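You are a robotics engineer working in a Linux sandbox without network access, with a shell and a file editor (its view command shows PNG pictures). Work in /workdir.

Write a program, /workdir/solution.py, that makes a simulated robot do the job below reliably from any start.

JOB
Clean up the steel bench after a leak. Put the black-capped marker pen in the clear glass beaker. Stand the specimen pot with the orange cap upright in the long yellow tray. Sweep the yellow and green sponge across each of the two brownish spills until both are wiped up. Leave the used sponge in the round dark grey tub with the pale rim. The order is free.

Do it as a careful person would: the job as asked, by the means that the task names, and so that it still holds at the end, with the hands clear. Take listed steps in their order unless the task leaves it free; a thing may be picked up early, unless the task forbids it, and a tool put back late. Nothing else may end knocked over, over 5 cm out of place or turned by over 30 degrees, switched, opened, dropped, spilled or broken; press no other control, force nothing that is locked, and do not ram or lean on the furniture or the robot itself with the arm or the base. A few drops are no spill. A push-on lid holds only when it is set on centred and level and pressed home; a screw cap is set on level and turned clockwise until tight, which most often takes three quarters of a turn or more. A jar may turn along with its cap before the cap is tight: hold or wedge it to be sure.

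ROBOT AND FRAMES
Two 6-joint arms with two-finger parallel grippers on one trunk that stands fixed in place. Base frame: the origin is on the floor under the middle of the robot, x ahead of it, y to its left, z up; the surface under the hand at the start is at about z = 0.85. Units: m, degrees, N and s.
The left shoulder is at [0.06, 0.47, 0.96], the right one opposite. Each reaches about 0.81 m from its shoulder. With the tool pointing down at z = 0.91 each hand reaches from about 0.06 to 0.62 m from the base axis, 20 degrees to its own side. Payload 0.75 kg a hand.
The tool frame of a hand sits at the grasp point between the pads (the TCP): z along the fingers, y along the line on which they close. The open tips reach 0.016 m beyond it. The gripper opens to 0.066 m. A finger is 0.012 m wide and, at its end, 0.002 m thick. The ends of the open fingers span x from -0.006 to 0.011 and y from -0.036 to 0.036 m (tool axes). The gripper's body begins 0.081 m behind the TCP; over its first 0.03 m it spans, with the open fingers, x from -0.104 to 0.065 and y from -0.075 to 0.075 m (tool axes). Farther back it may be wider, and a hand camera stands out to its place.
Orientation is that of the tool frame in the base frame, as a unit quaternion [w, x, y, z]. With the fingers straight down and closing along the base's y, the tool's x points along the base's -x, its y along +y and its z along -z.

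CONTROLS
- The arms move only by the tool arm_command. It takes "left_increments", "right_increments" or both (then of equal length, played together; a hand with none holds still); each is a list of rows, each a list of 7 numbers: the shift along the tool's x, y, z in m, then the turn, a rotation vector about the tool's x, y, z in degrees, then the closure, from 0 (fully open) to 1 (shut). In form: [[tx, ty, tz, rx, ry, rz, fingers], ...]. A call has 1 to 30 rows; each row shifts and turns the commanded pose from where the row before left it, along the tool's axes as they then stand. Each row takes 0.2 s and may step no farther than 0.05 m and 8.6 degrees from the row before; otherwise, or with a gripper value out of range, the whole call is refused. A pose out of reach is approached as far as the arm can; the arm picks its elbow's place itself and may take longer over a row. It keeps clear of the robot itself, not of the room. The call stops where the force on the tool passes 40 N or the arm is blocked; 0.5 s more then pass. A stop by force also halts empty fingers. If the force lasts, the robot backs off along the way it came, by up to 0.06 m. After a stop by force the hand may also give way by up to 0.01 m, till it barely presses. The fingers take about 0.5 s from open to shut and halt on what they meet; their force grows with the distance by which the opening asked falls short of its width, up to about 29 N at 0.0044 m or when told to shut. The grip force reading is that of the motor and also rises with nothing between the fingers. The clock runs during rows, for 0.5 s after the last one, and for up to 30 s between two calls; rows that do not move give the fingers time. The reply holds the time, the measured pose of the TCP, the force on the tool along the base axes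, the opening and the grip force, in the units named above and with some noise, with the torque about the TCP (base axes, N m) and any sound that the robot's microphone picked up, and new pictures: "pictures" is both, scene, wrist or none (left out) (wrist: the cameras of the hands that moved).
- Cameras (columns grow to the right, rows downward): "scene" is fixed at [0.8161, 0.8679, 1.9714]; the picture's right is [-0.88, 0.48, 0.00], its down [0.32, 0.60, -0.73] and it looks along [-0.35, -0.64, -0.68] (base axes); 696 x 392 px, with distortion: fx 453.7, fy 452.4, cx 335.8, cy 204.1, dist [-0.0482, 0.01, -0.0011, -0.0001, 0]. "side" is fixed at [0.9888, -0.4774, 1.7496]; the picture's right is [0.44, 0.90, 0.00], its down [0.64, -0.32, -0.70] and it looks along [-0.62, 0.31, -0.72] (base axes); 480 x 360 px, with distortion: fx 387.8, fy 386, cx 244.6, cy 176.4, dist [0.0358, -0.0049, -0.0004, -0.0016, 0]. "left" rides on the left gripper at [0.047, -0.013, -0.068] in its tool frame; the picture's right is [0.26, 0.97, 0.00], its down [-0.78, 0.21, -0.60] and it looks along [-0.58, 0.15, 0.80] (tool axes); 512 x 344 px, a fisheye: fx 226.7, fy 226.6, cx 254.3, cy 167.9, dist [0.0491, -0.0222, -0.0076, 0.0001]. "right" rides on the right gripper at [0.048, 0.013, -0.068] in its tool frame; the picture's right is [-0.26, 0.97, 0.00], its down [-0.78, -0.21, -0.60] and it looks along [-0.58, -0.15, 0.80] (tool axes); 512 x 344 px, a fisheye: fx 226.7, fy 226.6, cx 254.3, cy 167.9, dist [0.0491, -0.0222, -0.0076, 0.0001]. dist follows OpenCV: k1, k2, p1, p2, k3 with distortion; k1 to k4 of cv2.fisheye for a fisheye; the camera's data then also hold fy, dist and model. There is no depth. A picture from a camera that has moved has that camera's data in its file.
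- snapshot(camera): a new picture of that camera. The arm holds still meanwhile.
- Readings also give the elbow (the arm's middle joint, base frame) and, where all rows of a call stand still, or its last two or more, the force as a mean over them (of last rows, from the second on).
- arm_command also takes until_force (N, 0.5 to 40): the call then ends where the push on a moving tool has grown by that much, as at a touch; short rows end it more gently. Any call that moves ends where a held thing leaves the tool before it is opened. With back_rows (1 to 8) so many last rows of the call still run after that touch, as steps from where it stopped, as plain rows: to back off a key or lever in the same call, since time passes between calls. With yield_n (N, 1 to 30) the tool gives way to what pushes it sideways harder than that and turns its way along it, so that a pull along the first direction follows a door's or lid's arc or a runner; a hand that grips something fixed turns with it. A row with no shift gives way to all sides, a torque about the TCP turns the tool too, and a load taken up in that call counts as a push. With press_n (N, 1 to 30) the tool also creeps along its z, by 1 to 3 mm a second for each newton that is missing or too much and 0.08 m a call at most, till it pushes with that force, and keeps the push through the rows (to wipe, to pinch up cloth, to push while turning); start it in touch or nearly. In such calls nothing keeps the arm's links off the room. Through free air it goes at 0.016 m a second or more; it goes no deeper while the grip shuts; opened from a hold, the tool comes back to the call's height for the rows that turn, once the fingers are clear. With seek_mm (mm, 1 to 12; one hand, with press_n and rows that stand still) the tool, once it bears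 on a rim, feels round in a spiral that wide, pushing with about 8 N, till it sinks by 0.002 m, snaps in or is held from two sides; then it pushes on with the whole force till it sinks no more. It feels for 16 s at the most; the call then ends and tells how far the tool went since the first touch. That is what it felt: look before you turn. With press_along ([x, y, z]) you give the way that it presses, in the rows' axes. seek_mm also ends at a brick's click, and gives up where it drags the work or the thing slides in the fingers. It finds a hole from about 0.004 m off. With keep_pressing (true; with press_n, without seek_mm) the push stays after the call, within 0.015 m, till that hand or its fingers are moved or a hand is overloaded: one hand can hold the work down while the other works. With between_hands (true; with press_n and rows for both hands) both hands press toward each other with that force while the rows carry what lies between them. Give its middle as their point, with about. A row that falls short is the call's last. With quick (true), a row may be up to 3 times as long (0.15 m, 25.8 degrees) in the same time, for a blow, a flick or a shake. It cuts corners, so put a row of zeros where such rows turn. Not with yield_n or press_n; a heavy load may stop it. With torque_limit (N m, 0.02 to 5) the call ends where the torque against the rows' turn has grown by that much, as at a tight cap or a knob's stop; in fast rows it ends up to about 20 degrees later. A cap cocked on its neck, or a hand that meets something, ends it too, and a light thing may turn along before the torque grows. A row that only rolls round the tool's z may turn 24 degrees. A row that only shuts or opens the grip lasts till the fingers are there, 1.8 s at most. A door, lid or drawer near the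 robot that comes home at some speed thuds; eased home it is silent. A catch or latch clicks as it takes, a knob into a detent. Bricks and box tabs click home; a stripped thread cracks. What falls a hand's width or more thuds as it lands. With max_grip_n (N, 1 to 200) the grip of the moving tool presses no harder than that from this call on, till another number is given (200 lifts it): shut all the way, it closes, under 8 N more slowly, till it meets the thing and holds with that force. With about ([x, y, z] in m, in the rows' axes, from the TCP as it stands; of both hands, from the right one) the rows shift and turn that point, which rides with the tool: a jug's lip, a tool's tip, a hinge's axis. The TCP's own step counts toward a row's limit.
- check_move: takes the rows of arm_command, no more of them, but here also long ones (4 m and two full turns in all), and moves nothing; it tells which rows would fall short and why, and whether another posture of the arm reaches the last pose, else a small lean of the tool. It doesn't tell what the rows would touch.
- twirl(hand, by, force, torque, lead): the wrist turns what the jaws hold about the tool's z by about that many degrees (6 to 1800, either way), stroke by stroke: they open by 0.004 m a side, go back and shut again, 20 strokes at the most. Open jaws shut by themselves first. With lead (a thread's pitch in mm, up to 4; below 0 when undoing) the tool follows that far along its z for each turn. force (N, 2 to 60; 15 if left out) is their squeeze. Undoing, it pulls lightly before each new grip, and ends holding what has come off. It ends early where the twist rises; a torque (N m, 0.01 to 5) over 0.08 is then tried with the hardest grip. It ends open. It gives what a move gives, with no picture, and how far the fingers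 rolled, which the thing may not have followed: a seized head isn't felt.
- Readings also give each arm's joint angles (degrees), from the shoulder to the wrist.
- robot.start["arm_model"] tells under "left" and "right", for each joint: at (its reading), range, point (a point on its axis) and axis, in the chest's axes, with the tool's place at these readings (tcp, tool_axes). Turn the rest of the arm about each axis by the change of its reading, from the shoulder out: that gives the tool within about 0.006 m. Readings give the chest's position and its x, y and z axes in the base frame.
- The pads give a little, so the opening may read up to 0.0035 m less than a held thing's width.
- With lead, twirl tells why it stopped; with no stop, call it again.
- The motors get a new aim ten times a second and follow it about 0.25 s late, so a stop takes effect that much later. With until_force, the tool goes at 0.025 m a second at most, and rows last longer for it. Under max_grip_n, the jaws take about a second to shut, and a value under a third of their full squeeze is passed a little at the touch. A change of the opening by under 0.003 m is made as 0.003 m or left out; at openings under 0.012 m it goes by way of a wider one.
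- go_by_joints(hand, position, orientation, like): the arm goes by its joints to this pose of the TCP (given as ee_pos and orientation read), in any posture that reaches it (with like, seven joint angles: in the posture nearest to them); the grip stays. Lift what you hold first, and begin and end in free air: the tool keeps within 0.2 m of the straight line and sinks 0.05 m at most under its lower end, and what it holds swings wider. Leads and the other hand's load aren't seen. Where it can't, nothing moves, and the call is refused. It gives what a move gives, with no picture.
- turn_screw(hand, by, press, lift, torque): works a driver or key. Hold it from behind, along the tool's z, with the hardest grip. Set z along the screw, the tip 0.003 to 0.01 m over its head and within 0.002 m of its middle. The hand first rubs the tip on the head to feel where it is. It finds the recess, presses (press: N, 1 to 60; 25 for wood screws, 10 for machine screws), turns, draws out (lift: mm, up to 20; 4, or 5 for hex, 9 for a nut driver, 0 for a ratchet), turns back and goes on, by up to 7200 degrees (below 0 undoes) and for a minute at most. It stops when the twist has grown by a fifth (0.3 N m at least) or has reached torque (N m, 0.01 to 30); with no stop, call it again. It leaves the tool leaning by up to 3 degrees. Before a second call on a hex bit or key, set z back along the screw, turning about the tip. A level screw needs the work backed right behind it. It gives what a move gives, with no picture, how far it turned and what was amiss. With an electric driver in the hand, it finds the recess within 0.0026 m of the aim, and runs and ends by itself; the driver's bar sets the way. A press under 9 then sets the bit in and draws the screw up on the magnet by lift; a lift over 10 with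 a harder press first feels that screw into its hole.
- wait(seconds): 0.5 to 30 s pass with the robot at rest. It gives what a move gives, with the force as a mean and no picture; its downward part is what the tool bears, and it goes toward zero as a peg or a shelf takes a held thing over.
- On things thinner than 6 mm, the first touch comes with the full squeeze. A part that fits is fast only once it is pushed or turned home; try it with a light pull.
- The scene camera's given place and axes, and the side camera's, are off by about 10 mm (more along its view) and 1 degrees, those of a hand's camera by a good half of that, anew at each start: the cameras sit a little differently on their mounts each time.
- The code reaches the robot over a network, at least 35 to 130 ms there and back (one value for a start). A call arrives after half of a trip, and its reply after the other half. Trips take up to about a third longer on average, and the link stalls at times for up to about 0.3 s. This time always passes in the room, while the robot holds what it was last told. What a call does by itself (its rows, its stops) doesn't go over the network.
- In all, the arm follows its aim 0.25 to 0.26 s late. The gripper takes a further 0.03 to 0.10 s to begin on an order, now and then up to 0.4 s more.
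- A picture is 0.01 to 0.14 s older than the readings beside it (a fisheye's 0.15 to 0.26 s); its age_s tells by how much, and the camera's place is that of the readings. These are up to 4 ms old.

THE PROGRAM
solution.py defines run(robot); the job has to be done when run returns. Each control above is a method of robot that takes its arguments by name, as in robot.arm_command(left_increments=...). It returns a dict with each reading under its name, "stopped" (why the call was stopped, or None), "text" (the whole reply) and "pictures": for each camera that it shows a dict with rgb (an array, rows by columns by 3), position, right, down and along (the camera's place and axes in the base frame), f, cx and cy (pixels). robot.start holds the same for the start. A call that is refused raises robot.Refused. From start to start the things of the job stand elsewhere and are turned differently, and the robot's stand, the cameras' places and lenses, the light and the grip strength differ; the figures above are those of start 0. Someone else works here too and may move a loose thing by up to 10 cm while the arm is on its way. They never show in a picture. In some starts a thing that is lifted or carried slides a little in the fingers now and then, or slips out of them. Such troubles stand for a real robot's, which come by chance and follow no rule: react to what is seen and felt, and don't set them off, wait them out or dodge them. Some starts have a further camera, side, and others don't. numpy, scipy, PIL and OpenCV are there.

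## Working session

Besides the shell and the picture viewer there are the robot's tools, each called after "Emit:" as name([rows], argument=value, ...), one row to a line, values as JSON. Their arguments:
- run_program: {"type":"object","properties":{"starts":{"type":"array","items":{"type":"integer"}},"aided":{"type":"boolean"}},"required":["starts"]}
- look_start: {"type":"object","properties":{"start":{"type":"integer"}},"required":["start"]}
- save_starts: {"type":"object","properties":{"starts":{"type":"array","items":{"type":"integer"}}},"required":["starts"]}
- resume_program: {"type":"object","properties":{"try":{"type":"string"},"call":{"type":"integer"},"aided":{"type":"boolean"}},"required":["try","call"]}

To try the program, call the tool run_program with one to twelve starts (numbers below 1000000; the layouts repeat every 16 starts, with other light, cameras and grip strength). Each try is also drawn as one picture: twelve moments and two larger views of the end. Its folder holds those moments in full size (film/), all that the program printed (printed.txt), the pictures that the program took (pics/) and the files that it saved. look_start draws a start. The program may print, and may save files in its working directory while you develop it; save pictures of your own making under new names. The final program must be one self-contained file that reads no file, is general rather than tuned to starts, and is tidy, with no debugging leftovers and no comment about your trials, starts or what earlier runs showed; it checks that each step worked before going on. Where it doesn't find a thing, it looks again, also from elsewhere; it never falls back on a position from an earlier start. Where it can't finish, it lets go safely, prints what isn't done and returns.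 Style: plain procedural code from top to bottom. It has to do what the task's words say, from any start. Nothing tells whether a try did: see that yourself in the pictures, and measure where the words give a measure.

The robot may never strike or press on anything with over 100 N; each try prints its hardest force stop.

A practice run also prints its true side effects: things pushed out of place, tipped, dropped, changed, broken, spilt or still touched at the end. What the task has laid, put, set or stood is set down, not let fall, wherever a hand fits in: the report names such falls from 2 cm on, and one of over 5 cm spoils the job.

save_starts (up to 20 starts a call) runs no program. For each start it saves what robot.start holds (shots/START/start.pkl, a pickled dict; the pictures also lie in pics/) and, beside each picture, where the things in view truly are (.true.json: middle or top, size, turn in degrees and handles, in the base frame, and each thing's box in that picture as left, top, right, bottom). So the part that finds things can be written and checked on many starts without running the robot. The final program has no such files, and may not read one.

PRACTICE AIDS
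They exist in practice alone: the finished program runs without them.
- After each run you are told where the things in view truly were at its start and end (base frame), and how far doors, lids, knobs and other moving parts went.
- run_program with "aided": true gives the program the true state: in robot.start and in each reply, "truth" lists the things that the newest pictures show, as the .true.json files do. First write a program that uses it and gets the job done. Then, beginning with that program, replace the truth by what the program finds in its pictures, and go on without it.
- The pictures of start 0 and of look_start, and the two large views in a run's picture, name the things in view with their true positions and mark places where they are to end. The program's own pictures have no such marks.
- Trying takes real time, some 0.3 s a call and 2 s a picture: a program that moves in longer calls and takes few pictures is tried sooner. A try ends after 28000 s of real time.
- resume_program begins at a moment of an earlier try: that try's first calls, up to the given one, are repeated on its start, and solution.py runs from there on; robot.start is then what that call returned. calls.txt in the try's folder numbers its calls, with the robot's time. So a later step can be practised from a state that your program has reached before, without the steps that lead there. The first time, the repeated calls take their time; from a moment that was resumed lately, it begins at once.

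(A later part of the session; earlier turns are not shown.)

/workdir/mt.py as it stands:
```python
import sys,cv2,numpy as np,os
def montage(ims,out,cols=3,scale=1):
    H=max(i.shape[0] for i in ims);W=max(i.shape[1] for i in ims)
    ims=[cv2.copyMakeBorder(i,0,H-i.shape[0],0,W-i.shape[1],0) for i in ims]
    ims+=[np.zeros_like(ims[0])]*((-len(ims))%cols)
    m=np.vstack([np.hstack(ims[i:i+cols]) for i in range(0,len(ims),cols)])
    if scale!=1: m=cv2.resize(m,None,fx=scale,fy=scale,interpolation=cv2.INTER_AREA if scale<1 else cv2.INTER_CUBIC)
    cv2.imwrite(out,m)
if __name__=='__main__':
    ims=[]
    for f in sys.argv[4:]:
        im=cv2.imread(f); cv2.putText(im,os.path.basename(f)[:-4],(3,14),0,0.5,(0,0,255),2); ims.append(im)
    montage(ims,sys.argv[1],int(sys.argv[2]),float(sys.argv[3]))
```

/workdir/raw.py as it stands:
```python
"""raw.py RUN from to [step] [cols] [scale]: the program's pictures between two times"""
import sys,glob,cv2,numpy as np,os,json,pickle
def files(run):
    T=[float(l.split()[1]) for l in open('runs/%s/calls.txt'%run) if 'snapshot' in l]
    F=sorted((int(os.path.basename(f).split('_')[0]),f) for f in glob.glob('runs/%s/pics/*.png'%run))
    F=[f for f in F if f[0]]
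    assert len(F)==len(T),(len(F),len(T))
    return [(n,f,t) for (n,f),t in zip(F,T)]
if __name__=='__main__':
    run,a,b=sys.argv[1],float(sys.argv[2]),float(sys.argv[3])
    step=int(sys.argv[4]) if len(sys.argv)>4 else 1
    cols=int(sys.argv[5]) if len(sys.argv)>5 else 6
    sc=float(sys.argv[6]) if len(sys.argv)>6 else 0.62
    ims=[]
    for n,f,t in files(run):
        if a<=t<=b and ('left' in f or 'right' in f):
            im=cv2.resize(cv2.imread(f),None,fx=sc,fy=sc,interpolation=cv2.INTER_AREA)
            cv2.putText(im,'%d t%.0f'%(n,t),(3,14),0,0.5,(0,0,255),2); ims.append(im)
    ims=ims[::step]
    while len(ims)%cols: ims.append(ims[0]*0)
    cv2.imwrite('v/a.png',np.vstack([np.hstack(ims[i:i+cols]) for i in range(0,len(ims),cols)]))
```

```bash
cd /workdir && cat src/90_job.py
```

```text
# ---------------------------------------------------------------- the pot into the tray

def tray_path(held, tray, option):
    """Two poses to look from, and the pose at which the pot stands in the tray."""
    centre = tray['centre'] + option['shift'] * along(tray['yaw']) + (HEIGHT['pot'] + 0.004 - HEIGHT['tray']) * UP
    rest = pose_with(held, centre, tray['yaw'] + option['turn'], lean_for(held['axes'][:, 2]))
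    return [shifted(rest, up=0.04, back=0.06), shifted(rest, up=0.044), rest]


def tray_options(hand, held):
    """The hand stands a little askew to the tray, so that its camera sees both long edges past the pot."""
    blocks, options = obstacles(['pot', 'tray']), []
    if not -8 < lean_for(held['axes'][:, 2]) < 52:
        return [(np.inf, None, None)]
    for shift in (-0.06, -0.03, 0.0, 0.03, 0.06):
        for t in range(0, 360, 20):
            option = {'shift': shift, 'turn': t}
            path = tray_path(held, world['tray'], option)
            cost = strain(hand, path, blocks, OPEN, load_points(held))
            options.append((cost + 20 * abs(shift) + abs(abs(wrap(t, 180)) - 40) / 20, path[0], option))
    return options


def stand_pot_in_tray():
    hand = nearest_hand(locate('tray')['centre'])
    held = take(hand, 'pot', lambda h, held: min(option[0] for option in tray_options(h, held)))
    option = go_to_best(hand, tray_options(hand, held))
    path = home_in(hand, 'tray', lambda tray: tray_path(held, tray, option))
    if lower(hand, shifted(path[2], up=0.022)):
        raise Trouble('the pot met the rim of the tray')
    set_down(hand, path[2])
    let_go(hand)
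    move_through(hand, [shifted(tcp(hand), back=0.09)])


def within_tray(pot):
    inside = block(world['tray']['centre'], 0, 0, (0.117, 0.0275), world['tray']['yaw'])
    return pot['form'] == 'pot' and footprint_gap(pot['centre'], inside) < -0.005


def pot_is_in_tray():
    if holder('pot') or 'tray' not in world or apart(locate('pot'), world['tray']) > 0.17:
        return False
    if confirmed('tray', lambda pic: refresh(pic, 'pot') and within_tray(world['pot'])):
        return True
    world['pot']['lost'] = True
    return False


# ---------------------------------------------------------------- the pen into the beaker

def beaker_path(held, beaker, option):
    """Two poses to look from, then the pen's low end just inside the beaker, then on its floor."""
    down = held['axes'][:, 0] * np.sign(held['axes'][:, 0] @ (held['centre'] - [0, 0, 0.01]))
    end = dict(held, centre=held['centre'] + 0.0675 * down)
    lean = lean_for(-down) + option['tilt']
    foot = 0.044 * np.tan(np.radians(option['tilt'])) * along(option['heading']) - 0.087 * UP
    return [pose_with(end, beaker['centre'] + offset, option['heading'], lean)
            for offset in (0.045 * UP, 0.018 * UP, -0.012 * UP, foot)]


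def beaker_options(hand, held):
    blocks, options = obstacles(['pen', 'beaker']), []
    if np.linalg.norm(held['centre']) < 0.035:
        return [(np.inf, None, None)]
    for heading in range(0, 360, 15):
        for tilt in (0, 8, 16):
            option = {'heading': heading, 'tilt': tilt}
            path = beaker_path(held, world['beaker'], option)
            cost = strain(hand, path + [shifted(path[-1], back=0.07)], blocks) + abs(tilt - 8) / 8
            options.append((cost, path[0], option))
    return options


def put_pen_in_beaker():
    hand = nearest_hand(locate('beaker')['centre'])
    held = take(hand, 'pen', lambda h, held: min(option[0] for option in beaker_options(h, held)))
    option = go_to_best(hand, beaker_options(hand, held))
    path = home_in(hand, 'beaker', lambda beaker: beaker_path(held, beaker, option))
    if lower(hand, path[2]):
        raise Trouble('the pen met the rim of the beaker')
    set_down(hand, path[3])
    let_go(hand)
    world['pen']['lost'] = True
    move_through(hand, [shifted(tcp(hand), back=0.07), shifted(tcp(hand), back=0.07, up=0.07)])


def pen_shows_in_beaker(pic):
    """The pen leans on the rim or stands on its end, either way up."""
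    for tilt, yaw in product((-62, 118, -88, 92), range(0, 360, 45)):
        centre = world['beaker']['centre'] + 0.011 * along(yaw) - 0.025 * UP
        fit = fit_outline(pic, colour_score(pic, 'dark'), pen_outline, centre, turn(2, yaw) @ turn(1, tilt),
                          [0.008, 0.008, 0.004, 8, 8, 8], (16, 9, 6, 3, 2), 0.18)
        if fit['support'] > 0.7 and fit['in_view'] > 0.5 and looks_like_pen(pic, fit):
            return True
    return False


def pen_is_in_beaker():
    return is_inside('pen', 'beaker', pen_shows_in_beaker)


# ---------------------------------------------------------------- wiping

def clear_arc(hand, held, radius, bearings, twist):
    """The longest run of poses that carries the sponge round the shoulder over these bearings, clear of the things."""
    lean, blocks, load = lean_for(held['axes'][:, 2]), obstacles(['sponge']), load_points(held)
    runs = [[]]
    for angle in np.arange(bearings.min() - 1.5 / radius, bearings.max() + 2 / radius, 0.5 / radius):
        centre = np.r_[(SHOULDER[hand] + radius * along(angle))[:2], HEIGHT[held['form']]]
        pose = pose_with(held, centre, angle + twist, lean)
        if clearance(hand, [pose, shifted(pose, up=0.035)], blocks, GRIP[held['form']]['shut'], load) > 0.012:
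            runs[-1].append(pose)
        else:
            runs.append([])
    return max(runs, key=len)


def swept(held, arc, points):
    """Which of the points the middle part of the sponge passes over."""
    under = [(points - (place + axes @ held['centre'])[:2]) @ (axes @ held['axes'])[:2, :2] for place, axes in arc]
    return (np.abs(under) < [0.036, 0.015]).all(-1).any(0)


def strokes(hand, held, points):
    """Arcs side by side that cover the points, and their cost. The hand turns for what it can't get at otherwise."""
    arcs, total, count = [], 0.0, len(points)
    for twist in (0, -40, 40, -80, 80):
        offsets = points - SHOULDER[hand][:2]
        radii, wiped = np.linalg.norm(offsets, axis=1), np.zeros(len(points), bool)
        width = 0.035 - 0.02 * abs(twist) / 80
        half = max(np.ptp(radii) / 2 - 0.6 * width, 0.008)
        for radius in (radii.min() + radii.max()) / 2 + np.linspace(-half, half, 2 + int(half / width)):
            arc = clear_arc(hand, held, radius, bearing(offsets.T), twist)
            if len(arc) > 2 and swept(held, arc, points).any():
                arcs.append(arc)
                total += min(strain(hand, arc[:1], []), 8) + abs(twist) / 40
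                wiped |= swept(held, arc, points)
        points = points[~wiped]
        if not len(points):
            break
    return arcs, total + 40 * len(points) / count


def wipe(hand, points):
    """Press the sponge lightly on the bench and sweep it to and fro along each arc."""
    for arc in strokes(hand, rig[hand]['held'], points)[0]:
        above = shifted(arc[0], up=0.03)
        if way_to(hand, above)[1] < 0.003:
            continue
        go(hand, above)
        set_down(hand, arc[0])
        depth = tcp(hand)[0][2] - arc[0][0][2] - 0.004
        poses = [shifted(pose, up=depth) for pose in arc[:-1:2] + arc[-1:]]
        for stroke in (poses, poses[-2::-1], poses[1:], poses[-2::-1]):
            move(hand, stroke, pressing=True)
        move_through(hand, [shifted(poses[0], up=0.035)])


def remains(hand, spill):
    """The points at which pictures from different sides still show something of a spill."""
    points = np.column_stack([spill, np.full(len(spill), BENCH)])[::5]
    unseen, left, pics = np.ones(len(points), bool), [spill[:0]], []
    for count in range(5):
        pic = look_at(hand, points if count < 2 else points[unseen], 0.15, pics)
        pics.append(pic)
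        left += [patch['points'] for patch in stains(pic, 0.3, 0.00002)
                 if np.linalg.norm(spill - patch['middle'], axis=1).min() < 0.03]
        glare = pic['rgb'].min(-1) > max(0.97 * pic['rgb'].max(), 200)
        unseen &= sample(np.float32(pic['hidden'] | glare), project(pic, points)[None], 1)[0] > 0
        if count and unseen.mean() < 0.03:
            break
    return np.vstack(left)


def wiping_hand(spill):
    """The arm nearer to the spill; after two passes, the arm nearer to what is left of it."""
    return nearest_hand(spill['points' if spill['passes'] < 2 else 'left'].mean(0))


def wipe_spills():
    """One pass over what is left of each spill, the left one first."""
    spills = sorted([spill for spill in world['spills'] if len(spill['left'])], key=lambda spill: -spill['left'][0, 1])
    shares = {hand: [spill for spill in spills if wiping_hand(spill) == hand] for hand in HANDS}
    for hand, mine in shares.items():
        if mine:
            take(hand, 'sponge', lambda h, held: sum(strokes(h, held, spill['left'][::3])[1] for spill in mine))
        for spill in mine:
            spill['passes'] += 1
            wipe(hand, spill['left'])
            spill['left'] = remains(hand, spill['points'])


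def spills_are_wiped():
    return len(world['spills']) == 2 and not any(len(spill['left']) for spill in world['spills'])


# ---------------------------------------------------------------- the sponge into the tub

def tub_path(tub, heading):
    """Two poses to look from, then the lowest pose in the tub's mouth at which the hand still clears its rim."""
    return [(tub['centre'] + 0.008 * along(heading) + up * UP, tool_axes(heading, 0)) for up in (0.09, 0.06, -0.07)]


def tub_options(hand):
    blocks, options = obstacles(['sponge', 'tub']), []
    for heading in range(0, 360, 15):
        path = tub_path(world['tub'], heading)
        cost = strain(hand, path, blocks) + abs(wrap(heading - bearing(path[0][0] - SHOULDER[hand]))) / 90
        options.append((cost, path[0], heading))
    return options


def leave_sponge_in_tub():
    hand = nearest_hand(locate('tub')['centre'])
    take(hand, 'sponge', lambda h, held: 0.0)
    heading = go_to_best(hand, tub_options(hand))
    path = home_in(hand, 'tub', lambda tub: tub_path(tub, heading))
    move_through(hand, [shifted(path[2], up=0.02)])
    lower(hand, path[2])
    shed_sponge(hand)
    world['sponge']['lost'] = True
    move_through(hand, [path[0]])


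def sponge_lies_in_tub(pic):
    """Green or yellow shows on the tub's floor, and not between the fingers."""
    score = np.maximum(colour_score(pic, 'green'), colour_score(pic, 'yellow')) > 0.5
    mouth = covered(pic, world['tub']['centre'] + TUB_MOUTH, 0)
    return (score & mouth).sum() > 0.03 * mouth.sum() and score.mean() < 0.12


def sponge_is_in_tub():
    return is_inside('sponge', 'tub', sponge_lies_in_tub)


# ---------------------------------------------------------------- the job

def look_round():
    pics = survey(THINGS)
    world['spills'] = find_spills(pics)
    world['front'] = min([world[name]['centre'][0] for name in THINGS if name in world], default=0.3) + 0.02


def all_is_seen():
    return all(name in world for name in THINGS) and len(world['spills']) == 2


def back_off():
    """After trouble: open a hand that has lost its load, and lift both hands clear."""
    for hand in HANDS:
        if rig[hand]['held'] and not grips(hand):
            name = rig[hand]['held']['name']
            let_go(hand)
            world[name]['lost'] = True
        place, axes = tcp(hand)
        if place[2] < 1.05:
            polar = to_polar(hand, (place, axes))
            low = within_reach(hand, polar + [0, 0, 0.05, 0, 0])
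            high = within_reach(hand, polar + [0, 0, max(0.1, 1.03 - place[2]), 0, 0])
            follow(hand, swing(hand, [polar, low, high]))


def attempt(is_done, step, tries=6):
    """Repeat a step until its check holds. After trouble, or a picture that can't be fitted, back off first."""
    for count in range(tries + 1):
        try:
            if is_done():
                return True
            if count < tries:
                step()
        except (Trouble, ValueError, cv2.error) as trouble:
            print('Trouble:', trouble)
            rig['shunned'].append(rig['chosen'])
            back_off()
    return False


def hands_are_empty():
    return not any(rig[hand]['held'] for hand in HANDS)


def empty_hands():
    for hand in HANDS:
        if rig[hand]['held']:
            spots = free_spots(rig[hand]['held']['name'], hand)
            put_on_bench(hand, [(0.1 * rank, spot) for rank, spot in enumerate(spots)])


def hands_are_parked():
    return all(np.linalg.norm(tcp(hand)[0] - PARK[hand][0]) < 0.03 for hand in HANDS)


def park_hands():
    for hand in HANDS:
        go(hand, PARK[hand])


def run(robot):
    rig.update(robot=robot, reply=robot.start, shunned=[], handled=set(), chosen=PARK['left'], surveys=0)
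    for hand in HANDS:
        rig[hand] = {'lag': np.array([0, -0.3, -0.2, 0, -0.4, 0]), 'closure': 0.0, 'held': None,
                     'mount': (np.zeros(3), np.eye(3)), 'measured': False}
    world.clear()
    world['spills'] = []
    attempt(all_is_seen, look_round, 3)

    steps = [('standing the pot in the tray', pot_is_in_tray, stand_pot_in_tray),
             ('putting the pen in the beaker', pen_is_in_beaker, put_pen_in_beaker),
             ('wiping up the spills', spills_are_wiped, wipe_spills),
             ('leaving the sponge in the tub', sponge_is_in_tub, leave_sponge_in_tub)]
    if 'sponge' in world and 'beaker' in world and apart(world['sponge'], world['beaker']) < 0.18:
        steps.append(steps.pop(1))     # sticking out of the beaker, the pen would bar the way to the sponge
    done = {words: False for words, _, _ in steps}

    # The second round checks everything once more and redoes what is amiss. Until then the sponge waits for the wiping.
    for last_round in (False, True) if 'rack' in world else ():
        for words, is_done, step in steps:
            if last_round or step is not leave_sponge_in_tub or spills_are_wiped():
                done[words] = attempt(is_done, step)
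            if not done[words]:
                attempt(hands_are_empty, empty_hands, 3)
    done['putting down what the hands hold'] = attempt(hands_are_empty, empty_hands, 3)
    done['drawing the hands clear'] = attempt(hands_are_parked, park_hands, 3)
    for words in done:
        if not done[words]:
            print('Not done:', words)
```

```bash
cd /workdir && cat fin.py && python3 fin.py 038 && cat ed.py debug.py | head -120
```

```text
"""fin.py RUN... : first and last moment of each try, cropped to the bench"""
import sys,glob,cv2,numpy as np
rows=[]
for r in sys.argv[1:]:
    for d in sorted(glob.glob('runs/%s*'%r)):
        fs=sorted(glob.glob(d+'/film/*.png'))
        ims=[cv2.imread(f) for f in (fs[0],fs[-1])]
        h,w=ims[0].shape[:2]
        ims=[cv2.resize(i[int(h*0.26):int(h*0.98),int(w*0.28):int(w*0.62)],None,fx=1.0*700/w*1.05,fy=1.0*700/w*1.05,interpolation=cv2.INTER_CUBIC) for i in ims]
        im=np.hstack(ims); cv2.putText(im,d[5:],(3,14),0,0.5,(0,0,255),2); rows.append(im)
while len(rows)%min(4,len(rows)): rows.append(rows[0]*0)
n=min(4,len(rows))
cv2.imwrite('v/a.png',np.vstack([np.hstack(rows[i:i+n]) for i in range(0,len(rows),n)]))
def sub(f,a,b):
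    f=f if '/' in f or f.endswith('.py') else [x for x in __import__('glob').glob('src/%s*'%f)][0]
    s=open(f).read(); assert s.count(a)==1,(f,a,s.count(a)); open(f,'w').write(s.replace(a,b))
def func(f,name,new):
    """replace a whole top-level function"""
    import re,glob
    f=glob.glob('src/%s*'%f)[0]; s=open(f).read()
    m=re.search(r'^def %s\(.*?(?=^\n\n\S|\Z)'%name,s,re.S|re.M); assert m,name
    open(f,'w').write(s[:m.start()]+new.strip('\n')+'\n'+s[m.end():])
import pickle, time, traceback, copy
np.set_printoptions(linewidth=200, suppress=True, precision=4)
_log = open('log.txt', 'w'); _pics = []; _T = {}
def _p(*a):
    print('%6.1f' % rig['reply']['time_s'], *a, file=_log, flush=True)
def _r(x): return np.round(np.asarray(x, float), 4).tolist()
def _wrap(name, before=None, after=None):
    f = globals()[name]
    def g(*a, **k):
        if before: before(*a, **k)
        t = time.process_time(); r = f(*a, **k)
        if after: after(r, time.process_time() - t, *a, **k)
        return r
    g.__name__ = name; globals()[name] = g
def _pose(p): return '%s hl %s' % (_r(p[0]), np.round(heading_and_lean(p[1])).tolist())
def _thing(t): return t and '%s yaw %.0f sup %.2f view %.2f' % (_r(t['centre']), t['yaw'], t.get('support', 0), t.get('in_view', 0))
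_snap = snapshot
def snapshot(camera):
    rig['reply'] = rig['robot'].wait(seconds=0.5)
    r = rig['robot'].snapshot(camera=camera)
    for t in r.get('truth', []): _T[t['name']] = t
    raw = r['pictures'][camera]
    _pics.append(dict(camera=camera, raw={k: v for k, v in raw.items() if k != 'rgb'}, png=cv2.imencode('.png', raw['rgb'])[1], reply={k: v for k, v in rig['reply'].items() if k != 'pictures'},
                      world=copy.deepcopy(world), arms={h: copy.deepcopy({k: v for k, v in rig[h].items() if k != 'view'}) for h in HANDS}, truth=dict(_T)))
    _p('  pic', len(_pics) - 1, camera)
    return read_picture(raw)
_wrap('agree', after=lambda r, t, n, pics: _p('agree', n, _thing(world.get(n)), '%.1fs' % t))
_wrap('find_spills', after=lambda r, t, pics: _p('spills', [(_r(s['points'].mean(0)), len(s['points']) * 4) for s in r]))
_wrap('refresh', after=lambda r, t, pic, target: _p('  update', target, _thing(r), 'tcp', pic['hand'] and _pose(tcp(pic['hand']))))
_wrap('go', before=lambda h, p: _p('go', h, _pose(p)))
_wrap('route', after=lambda r, t, *a: (r[1] < 0.012 or t > 2) and _p('  route room %.3f n %d %.1fs' % (r[1], len(r[0]), t)))
_wrap('go_to_best', after=lambda r, t, h, o: _p('  chose', r, 'cost %.1f' % min(x[0] for x in o)))
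_wrap('lower', after=lambda r, t, h, p: _p('  lower', r, 'at', _r(tcp(h)[0]), 'goal', _r(p[0]), 'F', rig['reply'][h + '_contact_force']))
_wrap('command', after=lambda r, t, h, rows, **k: r and _p('  STOP', h, r, 'w', opening(h), rig['reply'][h + '_grasp_force']))
_wrap('set_fingers', after=lambda r, t, h, *a: _p('  fingers', h, a, opening(h), rig['reply'][h + '_grasp_force']))
_wrap('measure_load', after=lambda r, t, h, pic: _p('  load', _r(rig[h]['held']['centre']), _r(rig[h]['held']['axes'][:, 0]), 'w', opening(h), rig['reply'][h + '_grasp_force']))
_wrap('pick', before=lambda h, n, o: _p('PICK', h, n, _thing(world[n]), '%.1f' % o[0][0]))
_wrap('put_on_bench', before=lambda h, s: _p('PUT', h, len(s), _thing(min(s, key=lambda x: x[0])[1]) if s else None))
_wrap('wipe', before=lambda h, s: _p('WIPE', h, _r(s.mean(0)), len(s) * 4))
_wrap('remains', after=lambda r, t, h, s: _p('  remains', len(r) and (_r(r.mean(0)), len(r) * 4)))
_wrap('find_again', before=lambda n: _p('FIND', n))
_wrap('back_off', before=lambda: _p('TROUBLE', traceback.format_exc().strip().splitlines()[-1]))
_wrap('attempt', before=lambda d, s, *a: _p('STEP', s.__name__), after=lambda r, t, d, s, *a: _p('END', s.__name__, r, 'cpu %.0f real %.0f' % (t, time.time() - _t0)))
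_t0 = time.time()
_wrap('confirmed', after=lambda r, t, n, test: _p('  confirmed', n, r))
_wrap('sponge_clings', after=lambda r, t, h: _p('  clings', r))
_run = run
def run(robot):
    try: _run(robot)
    finally: pickle.dump(_pics, open('pics.pkl', 'wb'))
def lower(hand, pose, _lower=lower):
    lags = []; mv = globals()['move']
    def spy(h, poses, pressing=False):
        mv(h, poses, pressing); lags.append(round(1000 * (tcp(h)[0][2] - poses[-1][0][2]), 1))
    globals()['move'] = spy
    try: return _lower(hand, pose)
    finally: globals()['move'] = mv; _p('  lags', [float(x) for x in lags])
_wrap('shove', before=lambda n: _p('SHOVE', n, _thing(world[n])))
```

View /workdir/v/a.png

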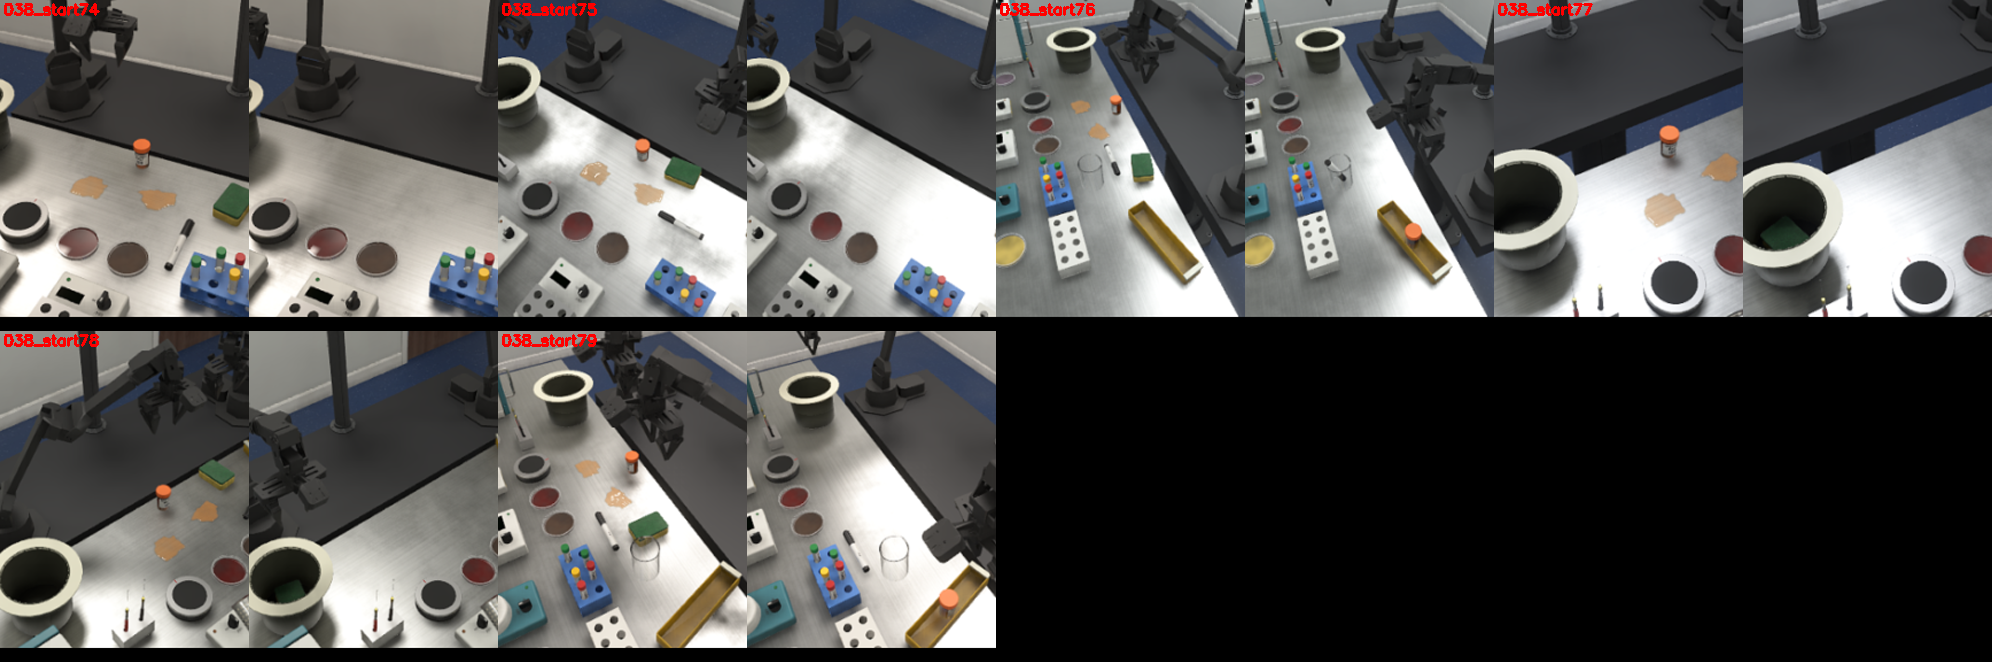

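```bash
cd /workdir && ls runs | tail -70 | tr '\n' ' '; cat lg.sh sm.sh pv.py; cat > t47.py <<'E'
import glob,re,numpy as np,collections
st=collections.defaultdict(list)
for f in sorted(glob.glob('runs/03[0-5]*/log.txt')+glob.glob('runs/02[5-9]*/log.txt')):
    step=None; last=None
    L=open(f).read().splitlines()
    for i,l in enumerate(L):
        m=re.search(r'STEP (\w+)',l)
        if m: step=m.group(1); held=False
        if 'PICK' in l: ph='pick '+l.split()[3]
        if ' load ' in l: ph='carry'
        if 'WIPE' in l: ph='wipe'
        m=re.search(r'lower (True|False) at (\[.*?\]) goal (\[.*?\]) F (\[.*?\])',l)
        if m:
            F=eval(m.group(4)); at=eval(m.group(2))
            st[step,ph,m.group(1)].append(F[2])
for k,v in sorted(st.items()):
    print(k,len(v),np.round(np.percentile(v,[0,5,25,50,75,95,100]),1))
E
python3 t47.py
```

```text
026_start7 027_start18 027_start22 027_start25 027_start28 027_start29 027_start30 028_start16 028_start17 028_start19 028_start20 028_start21 028_start23 029_start21 029_start4 030_start21 030_start24 030_start26 030_start27 030_start31 030_start32 031_start33 031_start34 031_start35 031_start36 031_start37 031_start38 032_start39 032_start40 032_start41 032_start42 032_start43 032_start44 033_start45 033_start46 033_start47 033_start48 033_start49 033_start50 034_start51 034_start52 034_start53 034_start54 034_start55 034_start56 035_start54 035_start57 035_start58 035_start59 035_start60 035_start61 036_start62 036_start63 036_start64 036_start65 036_start66 036_start67 037_start68 037_start69 037_start70 037_start71 037_start72 037_start73 038_start74 038_start75 038_start76 038_start77 038_start78 038_start79 040_start78 #!/bin/bash
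# lg.sh RUN from to : compact log
awk -v a=$2 -v b=$3 '$1>=a && $1<=b' $(ls -d runs/$1* | awk "{print length, \$0}" | sort -n | head -1 | cut -d" " -f2)/log.txt | sed 's/<run_path>.Trouble: //; s/stopped in row \([0-9]*\) (.* hand): the held thing left the tool; the commanded pose is now the measured one/left-tool r\1/; s/ sup 0.00 view 0.00//; s/\([0-9]\.[0-9][0-9][0-9]\)[0-9]*/\1/g; s/, /,/g; s/\.0\([],]\)/\1/g' | tr -s ' ' | awk '/ pic /{p=" (p"$3")";next} /left-tool/{n++;next} / load /&&!ENVIRON["L"]{next} {print $0 p (n?" ["n" stops]":""); p="";n=0}' | cut -c1-${W:-140}
#!/bin/bash
# sm.sh RUN : summary of each try of a run
for d in runs/$1_*; do echo "== $d"; W=${W:-110} ./lg.sh $(basename $d) 0 9999 | grep -E "WIPE|remains|TROUBLE|PUT|PICK|FIND|END.*False|agree.*None|confirmed.*False|clings True" | sed 's/ yaw.*//' | tr '\n' ';' | sed 's/; /;/g'; echo; tail -1 $d/log.txt; done
"""pv.py RUN idx... : show logged pictures with masks and the world as the program had it"""
import pickle,glob,sys,copy,numpy as np,cv2
import lib as S
from mt import montage
from ev import draw
np.set_printoptions(linewidth=200,suppress=True,precision=4)
_c={}
def rec(run):
    f=sorted(glob.glob('runs/%s*/pics.pkl'%run),key=len)[0]
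    if f not in _c: _c[f]=pickle.load(open(f,'rb'))
    return _c[f]
def get(run,i,mounts=None):
    R=rec(run); r=R[i]
    S.world.clear(); S.world.update(copy.deepcopy(r['world']))
    S.rig['reply']=r['reply']; S.rig.setdefault('handled',set())
    for n in S.SURE:
        if n in S.world: S.world[n].setdefault('form',n)
    for h in S.HANDS: S.rig[h]=copy.deepcopy(r['arms'][h]); S.rig[h]['mount']=R[-1]['arms'][h]['mount']
    for h in S.HANDS:
        if S.rig[h]['held']: S.rig[h]['held'].setdefault('form',S.rig[h]['held']['name'])
    p=S.read_picture(dict(r['raw'],rgb=cv2.imdecode(r['png'],1)))
    if r['camera'] in S.HANDS: S.attach_to_hand(p,r['camera'])
    p['tag']='%s %d %s t%.0f'%(run,i%len(R),r['camera'],r['reply']['time_s']); p['truth']=r['truth']
    return p
if __name__=='__main__':
    ims=[];run=None;scale=1;cols=3;plain=False
    for a in sys.argv[1:]:
        if a.startswith('x'): scale=float(a[1:]); continue
        if a.startswith('c'): cols=int(a[1:]); continue
        if a=='plain': plain=True; continue
        if '_' in a: run=a; continue
        p=get(run,int(a))
        fits=[(n,dict(centre=w['centre'],axes=S.turn(2,w['yaw']),support=0)) for n,w in S.world.items() if n in S.SURE and not w.get('away')]
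        if plain: fits=[]; p['hidden']=p['hidden']&False
        ims.append(draw(p,[f for f in fits if (np.abs(S.project(p,f[1]['centre'])-[256,172])<[330,260]).all()],scale))
    montage(ims,'v/a.png',min(cols,len(ims)),1)
('empty_hands', 'wipe', 'True') 1 [12.3 12.3 12.3 12.3 12.3 12.3 12.3]
('leave_sponge_in_tub', 'carry', 'False') 48 [-2.5 -0.4  2.6  5.8  6.7  8.2  9.6]
('look_round', 'carry', 'True') 7 [17.7 17.9 18.6 19.8 22.2 25.7 26.3]
('look_round', 'pick pen', 'True') 4 [10.3 11.3 15.1 17.9 20.7 24.4 25.3]
('put_pen_in_beaker', 'carry', 'False') 47 [-5.1 -2.6  2.4  4.6  5.8  6.4  6.9]
('put_pen_in_beaker', 'carry', 'True') 61 [ 2.9  5.7 10.2 13.  15.9 19.8 26.1]
('put_pen_in_beaker', 'pick pen', 'False') 1 [15.6 15.6 15.6 15.6 15.6 15.6 15.6]
('put_pen_in_beaker', 'pick pen', 'True') 59 [ 8.2 11.4 13.7 16.  18.4 22.6 31.4]
('stand_pot_in_tray', 'carry', 'False') 53 [-0.9  1.6  5.3  6.1  6.6  7.3  8. ]
('stand_pot_in_tray', 'carry', 'True') 62 [ 7.5 10.  17.1 20.  22.9 26.1 29.5]
('wipe_spills', 'carry', 'True') 21 [ 3.8  4.3  7.4  9.7 11.1 11.6 13.2]
('wipe_spills', 'wipe', 'True') 325 [-4.3  5.3  8.7 10.4 11.6 14.2 18.9]
```

```bash
cd /workdir && cat runs/040_start78/printed.txt | head -60; cat exp.py; grep -h -A1 "lower True" runs/03[0-5]*/log.txt | grep -B1 lags | paste - - - 2>/dev/null | head -0; python3 - <<'E'
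import glob,re
for f in sorted(glob.glob('runs/03[0-5]*/log.txt')):
    L=open(f).read().splitlines(); step=None
    for i,l in enumerate(L):
        m=re.search(r'STEP (\w+)',l)
        if m: step=m.group(1)
        if step=='stand_pot_in_tray' and 'lower True' in l:
            print(f[5:16],re.search(r'F (.*)',l).group(1),L[i+1][13:])
E
```

```text
0.958 lag 0.0 xy [ 3.1 -1.4] F [-4.4, 1.2, 1.7] w 0.0407 g 17.4 None
0.955 lag 2.1 xy [ 4.7 -3.1] F [7.6, -3.6, 3.2] w 0.0407 g 17.3 None
0.952 lag 2.6 xy [ 4.4 -2.3] F [9.3, -3.3, 2.4] w 0.0407 g 17.0 None
0.949 lag 0.8 xy [ 4.7 -3.4] F [0.8, -1.0, 6.8] w 0.0407 g 17.5 None
0.946 lag 1.7 xy [ 5.  -2.7] F [9.5, -5.8, 1.7] w 0.0407 g 17.4 None
0.943 lag 2.7 xy [ 5.2 -2.9] F [7.6, -2.2, 2.9] w 0.0407 g 17.3 None
0.940 lag 2.5 xy [ 5.1 -1.9] F [0.5, -0.8, 5.7] w 0.0407 g 17.2 None
0.937 lag 0.6 xy [ 4.7 -2.4] F [1.0, -0.9, 6.0] w 0.0407 g 17.8 None
0.934 lag 1.6 xy [ 5.  -2.7] F [10.4, -5.4, 1.7] w 0.0407 g 17.3 None
0.931 lag 3.1 xy [ 5.3 -2.1] F [5.8, -3.9, 2.6] w 0.0407 g 17.2 None
0.928 lag 1.1 xy [ 5.  -1.6] F [1.6, 0.0, 6.2] w 0.0407 g 17.1 None
0.925 lag 3.0 xy [ 5.4 -2.2] F [7.1, -2.2, 2.1] w 0.0407 g 17.6 None
0.922 lag 0.2 xy [ 5.4 -2.6] F [1.9, 0.4, 6.1] w 0.0407 g 17.6 None
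0.919 lag 0.4 xy [ 5.  -2.7] F [9.8, -4.5, 1.1] w 0.0407 g 17.5 None
0.916 lag 3.2 xy [ 4.9 -2.5] F [8.5, -4.1, 7.0] w 0.0407 g 17.8 None
0.913 lag 5.9 xy [ 5.5 -2.8] F [-1.7, -0.4, 22.5] w 0.0407 g 18.1 None
0.910 lag 7.7 xy [ 5.6 -3.2] F [-4.9, 0.5, 26.8] w 0.0407 g 17.6 None
0.907 lag 4.9 xy [ 5.9 -3.3] F [-0.2, -2.3, 20.3] w 0.0381 g 16.1 None
0.904 lag 5.0 xy [ 6.2 -3.4] F [-2.1, -1.1, 21.2] w 0.0378 g 16.2 None
0.901 lag 4.8 xy [ 6.3 -2.9] F [-1.4, -1.7, 22.6] w 0.0363 g 12.4 None
0.898 lag 7.3 xy [ 6.8 -2.8] F [-2.1, -1.4, 32.9] w 0.0361 g 16.4 None
0.895 lag 10.2 xy [ 7.2 -3.1] F [-5.6, -0.6, 38.1] w 0.0361 g 16.6 None
def run(robot):
    rig.update(robot=robot, reply=robot.start, shunned=[], handled=set(), chosen=PARK['left'], surveys=0)
    for hand in HANDS:
        rig[hand] = {'lag': np.array([0, -0.3, -0.2, 0, -0.4, 0]), 'closure': 1.0, 'held': None,
                     'mount': (np.zeros(3), np.eye(3)), 'measured': False}
    hand = 'left'
    place, axes = tcp(hand)
    rig[hand]['lag'] = np.clip(0.0, *lag_range(hand, arm_joints(hand, place, axes)))
    for k in range(1, 23):
        goal = place - 0.003 * k * UP
        s = follow(hand, [(goal, axes)], True)
        r = rig['reply']
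        print('%.3f lag %.1f xy %s F %s w %.4f g %.1f' % (goal[2], 1000 * (tcp(hand)[0][2] - goal[2]), np.round(1000 * (tcp(hand)[0] - goal)[:2], 1), r['left_contact_force'], opening(hand), r['left_grasp_force']), s and s[:60])
        if k in (14, 17, 19, 22):
            robot.snapshot(camera='left')
030_start21 [2.3, 1.4, 17.8]  [0.2, 0.3, 0.1, -0.2, -0.0, -0.2, 0.1, 1.7, 3.9]
030_start24 [3.6, -4.8, 18.9]  [-1.8, -2.1, -1.0, -0.7, -2.0, 0.1, 2.6, 5.1]
030_start26 [5.7, -2.0, 17.8]  [-0.5, -1.1, -0.9, -0.5, -0.1, 0.8, 2.4, 3.4, 4.9]
030_start27 [-1.8, 1.0, 25.0]  [-1.5, -0.6, -0.8, -1.3, -0.6, -1.8, 0.0, 2.3, 4.1]
030_start31 [-0.1, -1.4, 17.7]  [-0.8, -1.4, -1.1, -1.1, -0.7, -0.5, 0.0, 2.5, 4.4]
030_start32 [7.5, 1.5, 17.6]  [-0.7, -0.2, -0.9, -0.7, 0.3, -0.7, 1.0, 3.2, 3.3, 3.9]
031_start33 [1.9, -2.0, 15.4]  [-0.6, -0.0, -1.1, -1.3, -1.2, 1.6, 4.2]
031_start34 [5.0, -3.7, 16.5]  [-0.7, -0.3, -1.0, -1.3, -1.0, -1.0, 1.3, 3.8]
031_start35 [6.5, -4.3, 23.8]  [-0.5, -0.2, 0.1, 0.1, 0.0, 0.7, 3.4, 5.8]
031_start36 [-0.3, 2.9, 12.6]  [-0.7, -1.7, -1.4, -1.0, -1.2, 0.3, 3.0, 5.9]
031_start37 [3.2, 1.4, 23.0]  [-1.3, -0.9, -0.6, -1.4, -0.9, -1.3, -0.7, 0.8, 2.8, 4.7]
031_start38 [3.0, -1.6, 21.7]  [-2.6, -2.5, -0.5, -2.1, -1.9, -0.6, 1.5, 3.1, 3.7]
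032_start39 [3.2, 8.4, 17.3]  [-2.9, -3.5, -3.2, -0.8, 1.6, 1.0, 3.6, 5.7]
032_start39 [1.1, 1.8, 16.9]  [-0.4, -0.8, -0.5, -1.4, -0.7, -0.5, 0.9, 3.6, 6.2]
032_start40 [7.0, -5.9, 17.7]  [-0.2, -1.4, -1.5, -1.8, -1.0, 0.7, 3.3, 5.6]
032_start41 [-1.3, 2.8, 25.9]  [0.1, -0.5, -0.5, 0.8, 0.4, 0.1, 2.9, 5.1]
032_start42 [5.7, 0.8, 20.4]  [-1.1, -1.3, -1.8, -1.2, -1.3, 1.3, 3.6, 5.4]
032_start43 [-4.2, -0.3, 26.1]  [-0.4, -0.8, -0.4, -0.5, -0.1, -0.8, -0.0, 2.8, 5.1]
032_start44 [5.9, 2.3, 20.2]  [-1.0, -1.1, -0.8, 0.3, 2.7, 5.3]
033_start45 [4.6, 2.3, 23.0]  [-0.7, -1.6, -0.1, -2.1, -0.9, 1.6, 4.0, 6.2]
033_start46 [-0.6, -0.9, 26.1]  [-0.9, -0.3, -1.3, -0.7, 0.4, 1.2, 3.7, 6.0]
033_start47 [-2.1, -0.3, 23.5]  [-1.6, -1.2, -2.0, -0.6, -1.7, -0.6, 1.8, 4.3, 6.4]
033_start48 [1.7, 1.3, 25.1]  [-0.4, -1.0, -0.3, -0.6, -0.2, -0.4, -0.6, 0.0, 2.4, 4.8, 7.3]
033_start49 [1.4, -1.7, 14.9]  [-1.0, 0.2, 0.0, 0.7, 0.7, 0.4, 1.0, 3.7, 6.3]
033_start50 [7.9, -4.7, 22.5]  [-0.5, -0.3, -0.5, -0.3, 0.8, -0.0, 0.2, 2.2, 4.7, 6.7]
034_start51 [-0.1, -3.6, 19.9]  [-0.3, -0.6, -1.0, -0.5, -0.7, 0.8, 2.9, 5.0]
034_start52 [-0.1, 1.9, 14.7]  [-4.0, -0.9, -0.1, 1.9, 4.7, 7.5]
034_start52 [5.6, -2.6, 17.6]  [-0.2, -1.6, -0.8, -2.9, -1.5, -0.1, 2.5, 5.1]
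034_start53 [-0.1, 1.8, 24.5]  [-1.8, -0.3, -2.1, -0.8, -1.1, -0.6, -0.9, 1.6, 2.2, 3.2, 2.2, 4.0, 5.4]
034_start54 [1.8, -0.5, 20.5]  [-1.0, -1.0, -0.7, -1.3, -0.4, 0.3, 2.4, 4.8, 4.9]
034_start55 [4.7, 7.7, 19.3]  [0.1, -0.5, 0.5, -1.1, 1.4, 3.6, 6.3]
034_start55 [0.3, -3.0, 17.6]  [-0.5, 0.1, 0.4, -0.3, -1.5, -0.4, 2.0, 4.2, 7.0]
034_start56 [10.8, -6.1, 20.5]  [-2.7, -2.0, 0.1, -2.0, -1.7, 0.8, 3.2, 5.6]
035_start54 [1.4, 0.2, 20.3]  [-0.4, -0.2, -0.4, 0.0, -0.6, 0.2, 2.3, 2.2, 4.4, 5.1]
035_start57 [-3.3, 3.8, 29.5]  [-1.5, -1.0, -1.3, -0.6, -1.0, 0.3, 2.6, 4.5, 6.4]
035_start58 [5.9, 1.7, 24.5]  [-1.8, -1.4, -0.6, -1.1, 0.6, 3.0, 4.0, 6.5]
035_start59 [-6.2, 1.2, 23.6]  [-0.9, -1.0, -1.0, -1.1, -1.2, -1.2, -0.7, 1.7, 3.7, 5.0]
035_start60 [5.9, 3.3, 18.6]  [-0.9, -1.5, -1.3, -0.9, -0.6, 0.0, 1.8, 3.8, 4.9]
035_start61 [-0.6, 0.2, 22.6]  [-1.8, -2.5, -1.2, -1.0, -0.8, 1.9, 4.4, 7.1]
```

```bash
cd /workdir && ls runs/035_start57 | head -20; cat t43.py; echo ----; cat t42.py; echo ----; cat rp.py; ls shots | tr '\n' ' '
```

```text
calls.txt
film
film.png
log.txt
pics
pics.pkl
printed.txt
solution.py
import rp,lib as S,numpy as np,raw
r=rp.R('038_start79'); W=S.world; W.clear()
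F=raw.files('038_start79'); print([(n,f.split('_')[-1][:-4],t) for n,f,t in F[:12]])
pics=[r.get(n) for n,f,t in F[:10]]
for n in S.THINGS: S.agree(n,pics); print(n,W[n]['centre'],round(W[n]['yaw']))
print([ (p['tag'],f['centre'],round(f['support'],2),round(f['in_view'],2)) for p in pics for f in [S.sighting(p,'rack')] if f])
rack=dict(W['rack']); bk=dict(W['beaker'])
for n,f,t in F:
    if 412<t<600 and 'left' in f:
        p=r.get(n,0.046); W['rack']=dict(rack); W['beaker']=dict(bk); W['pen']=S.resting('pen',np.array([0.451,0.16]),-89)
        o=[]
        for name in ('pen','beaker','rack'):
            s=S.sighting(p,name); o.append('%s %s %.0f s%.2f v%.2f'%(name,s['centre'],s['yaw'],s['support'],s['in_view']) if s else '-')
        print(n,S.tcp('left')[0],np.round(S.heading_and_lean(S.tcp('left')[1])),*o)
----
import numpy as np,lib as S,gen,time
np.set_printoptions(linewidth=200,suppress=True,precision=3)
def setup():
    W=S.world; W.clear()
    for n,p,y in (('rack',(0.535,0.22),90),('tub',(0.333,-0.477),0),('tray',(0.328,0.411),18),('beaker',(0.385,0.254),0),('pot',(0.335,0.412),0),('pen',(0.451,0.16),-89)):
        W[n]=S.resting(n,np.array(p),y)
    W['spills']=[]; W['front']=0.275
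    for h in S.HANDS: S.rig[h]={'held':None}
    return W
use=lambda h,held:min(o[0] for o in S.beaker_options(h,held))
for seed in range(8):
    W=setup()
    if seed: gen.noise(np.random.default_rng(seed),0.008) if False else [W[n].update(centre=W[n]['centre']+np.r_[np.random.default_rng(seed*9+i).normal(0,0.008,2),0]) for i,n in enumerate(('rack','beaker','pen'))]
    t=time.time(); u=S.remembered(use)
    ps={h:S.possible_grasps(h,'pen',W['pen'],True) for h in S.HANDS}
    d=S.rated('left',S.possible_grasps('left','pen',W['pen']),u)
    r=S.best_relay('left','pen',u,np.inf)
    print(seed,W['pen']['centre'][:2],W['rack']['centre'][:2],W['beaker']['centre'][:2],{h:len(ps[h]) for h in ps},'direct',d[:1],'relay',r and r[1][0],'shove',[len(S.shove_options(h,'pen')) for h in S.HANDS],'%.0fs'%(time.time()-t))
----
"""rebuild pictures of a plain run, with the tool pose taken from the camera's"""
import raw,json,pickle,cv2,numpy as np,lib as S
from scipy.spatial.transform import Rotation
np.set_printoptions(linewidth=200,suppress=True,precision=3)
class R:
    def __init__(s,run):
        s.run=run; s.F={n:f for n,f,t in raw.files(run)}
        s.start=pickle.load(open('shots/%s/start.pkl'%run.split('start')[1].split('_')[0],'rb')); s.nom={}
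        S.rig.update(reply=s.start,handled=set(),shunned=[])
        for h in S.HANDS:
            S.rig['reply']=s.start
            S.rig[h]={'held':None,'mount':(np.zeros(3),np.eye(3))}
            p=S.read_picture(s.start['pictures'][h]); pl,ax=S.tcp(h); s.nom[h]=((p['at']-pl)@ax,ax.T@p['axes'])
            ns=[n for n,f in s.F.items() if h in f][:2]
            pics=[p]+[s.plain(n,0.066) for n in ns]
            S.measure_mount(h,pics)
    def plain(s,n,width):
        f=s.F[n]; r=json.load(open(f[:-3]+'json')); r['rgb']=cv2.imread(f)[...,::-1]; p=S.read_picture(r)
        h=f.split('_')[-1][:-4]; p['cam']=h; p['tag']=str(n)
        if h in S.HANDS:
            ax=p['axes']@s.nom[h][1].T; pl=p['at']-ax@s.nom[h][0]; x,y,z,w=Rotation.from_matrix(ax).as_quat()
            S.rig['reply']=dict(S.rig['reply'],**{h+'_ee_pos':pl,h+'_orientation':[w,x,y,z],h+'_gripper_width':width})
        return p
    def get(s,n,width=0.066):
        p=s.plain(n,width)
        return S.attach_to_hand(p,p['cam']) if p['cam'] in S.HANDS else p
0 1 10 11 12 13 14 15 16 17 18 19 2 3 4 5 6 7 76 78 79 8 9 
```

```bash
cd /workdir && cat t40.py; echo ----; cat t41.py; echo ----; cat t44.py; echo ----; cat t45.py
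```

```text
import rp,lib as S,numpy as np
from mt import montage
from ev import draw
r=rp.R('038_start76'); print(S.rig['left']['mount'][0])
W=S.world; W.clear(); W['rack']=S.resting('rack',np.array([0.585,0.27]),90); W['beaker']=S.resting('beaker',np.array([0.475,0.27]),0)
pics=[r.get(n) for n in (635,639)]; S.agree('pen',pics); print(W['pen']); pen=dict(W['pen'])
ims=[]
for n in (620,647,675,701):
    W['pen']=dict(pen); p=r.get(n,0.046); print(n,S.tcp('left')[0],np.round(S.heading_and_lean(S.tcp('left')[1])))
    dark=S.colour_score(p,'dark')
    fs=[S.fit_resting(p,'pen',dark,o,pen['centre'],pen['yaw'],reaches=(14,9,6,3,2),contrast=0.18) for o in (S.pen_outline,lambda e:S.pen_outline(e,True))]
    for f in fs:
        light=p['rgb'].min(-1)
        print('  ',f['centre'],'%.0f sup %.2f view %.2f'%(f['yaw'],f['support'],f['in_view']),S.looks_like_pen(p,f),[S.mean_inside(p,light,f,S.grid(np.linspace(a,b,8),[-0.005,0,0.005],[0.004])) for a,b in ((0.03,0.06),(-0.05,0.005))])
    print('   cands',[(f['centre'],round(f['support'],2)) for f in S.pen_candidates(p)], S.sighting(p,'pen') is not None)
    ims.append(draw(p,[('pen',dict(centre=pen['centre'],axes=S.turn(2,pen['yaw']),support=0)),('pen',fs[0])],1.5))
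montage(ims,'v/a.png',2,1)
----
import rp,lib as S,numpy as np
from mt import montage
from ev import draw
r=rp.R('038_start76')
W=S.world; W.clear(); W['rack']=S.resting('rack',np.array([0.585,0.27]),90)
S.rig['left']['held']={'name':'pen','form':'pen','centre':np.array([-0.045,0,0.03]),'axes':S.turn(1,180+25)}
p=r.get(264,0.016); S.measure_load('left',p); print(S.rig['left']['held'])
ims=[]
for ns in ((274,279),(297,301)):
    S.agree('beaker',[r.get(n,0.016) for n in ns]); print(W['beaker'])
b=dict(W['beaker'])
for n in (271,287,290,293,309,312,722,725,728):
    W['beaker']=dict(b); p=r.get(n,0.016); print(n,S.tcp('left')[0],np.round(S.heading_and_lean(S.tcp('left')[1])),'share %.2f'%S.share_in_view('left',S.tcp('left'),S.rim_of('beaker')))
    line=S.colour_score(p,'line')
    f=S.fit_resting(p,'beaker',line,S.outline_of(S.BEAKER_RIM),b['centre'],0,reaches=(7,4,2),line=True)
    print('  ',f['centre'],'sup %.2f view %.2f'%(f['support'],f['in_view']),'cands',[(f['centre'],round(float(f['support']),2),round(float(f['in_view']),2)) for f in S.beaker_candidates(p) if f['support']>0.4])
    s=S.sighting(p,'beaker'); print('   ->',s and s['centre'])
    ims.append(draw(p,[('beaker',dict(centre=b['centre'],axes=np.eye(3),support=0))],1.3))
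montage(ims,'v/a.png',3,1)
----
import os; os.environ['OMP_NUM_THREADS']='1'
import numpy as np,lib as S,gen,sys,time,multiprocessing as mp,pickle
def case(s):
    rng=np.random.default_rng(s); W=gen.layout(rng)
    for h in S.HANDS: S.rig[h]={'held':None}
    W['pot']=S.resting('pot',W['tray']['centre'],0)
    W['sponge']['away']=S.apart(W['sponge'],W['beaker'])<0.18
    gen.nudge(rng,'pen'); gen.noise(rng,0.004)
    return W
def job(s):
    W=case(s)
    for askew in (False,True):
        for h in S.HANDS:
            ps=S.possible_grasps(h,'pen',W['pen'],askew)
            if ps: return s,'askew' if askew else 'plain'
    return s,'shove' if any(S.shove_options(h,'pen') for h in S.HANDS) else 'none'
if __name__=='__main__':
    ids=range(int(sys.argv[1]),int(sys.argv[2])) if len(sys.argv)>2 else pickle.load(open('hard.pkl','rb'))
    with mp.Pool(2) as P: R=P.map(job,ids,1)
    if len(sys.argv)>2: pickle.dump([s for s,k in R if k in ('shove','none')],open('hard.pkl','wb'))
    print({k:sum(r[1]==k for r in R) for k in ('plain','askew','shove','none')})
    for s,k in R:
        if k=='none':
            W=case(s); r=W['rack']['centre']
            print(s,'rack x %.2f y %.2f'%tuple(r[:2]),'pen',np.round((W['pen']['centre']-r)[:2],3),round(W['pen']['yaw']),'beaker',np.round((W['beaker']['centre']-r)[:2],3),'reach %.2f'%min(np.linalg.norm((W['pen']['centre']-S.SHOULDER[h])[:2]) for h in S.HANDS))
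----
import os; os.environ['OMP_NUM_THREADS']='1'
import numpy as np,lib as S,pickle,multiprocessing as mp
from t44 import case
from itertools import product
def ok(W,leans,shifts,skews,width):
    blocks=S.obstacles(['pen'])
    for h,t,lean,shift,skew in product(S.HANDS,(0,180),leans,shifts,skews):
        g={'turn':t,'lean':lean,'shift':shift,'skew':skew}
        path=S.grasp_path(W['pen'],g)
        if S.strain(h,path,blocks,width)<np.inf:
            load=S.load_points(S.hold_of('pen',W['pen'],path[-1]))
            if not(skew and S.clearance(h,path[-1:],blocks,width,load)<0): return True
    return False
L,SH,SK=(-15,0,10,20,30,37),(-0.05,-0.02,0.02),(0,-17,17,-33,33)
V={'base':(L,SH,SK,.046),'leans':(L+(-28,-7,43),SH,SK,.046),'shifts':(L,SH+(-0.058,0.05),SK,.046),'end':(L,SH+(-0.058,),SK,.046),'far':(L,SH+(0.05,),SK,.046),'skew':(L,SH,SK+(-48,48),.046),'narrow':(L,SH,SK[:3],.034),'narrow+end':(L,SH+(-0.058,0.05),SK[:3],.034)}
def job(s):
    W=case(s); return [ok(W,*v) for v in V.values()]
if __name__=='__main__':
    ids=pickle.load(open('hard.pkl','rb'))
    with mp.Pool(2) as P: R=np.array(P.map(job,ids,1))
    print(len(ids),dict(zip(V,R.sum(0))),R.any(1).sum())
    print([s for s,r in zip(ids,R) if not r.any()])
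```

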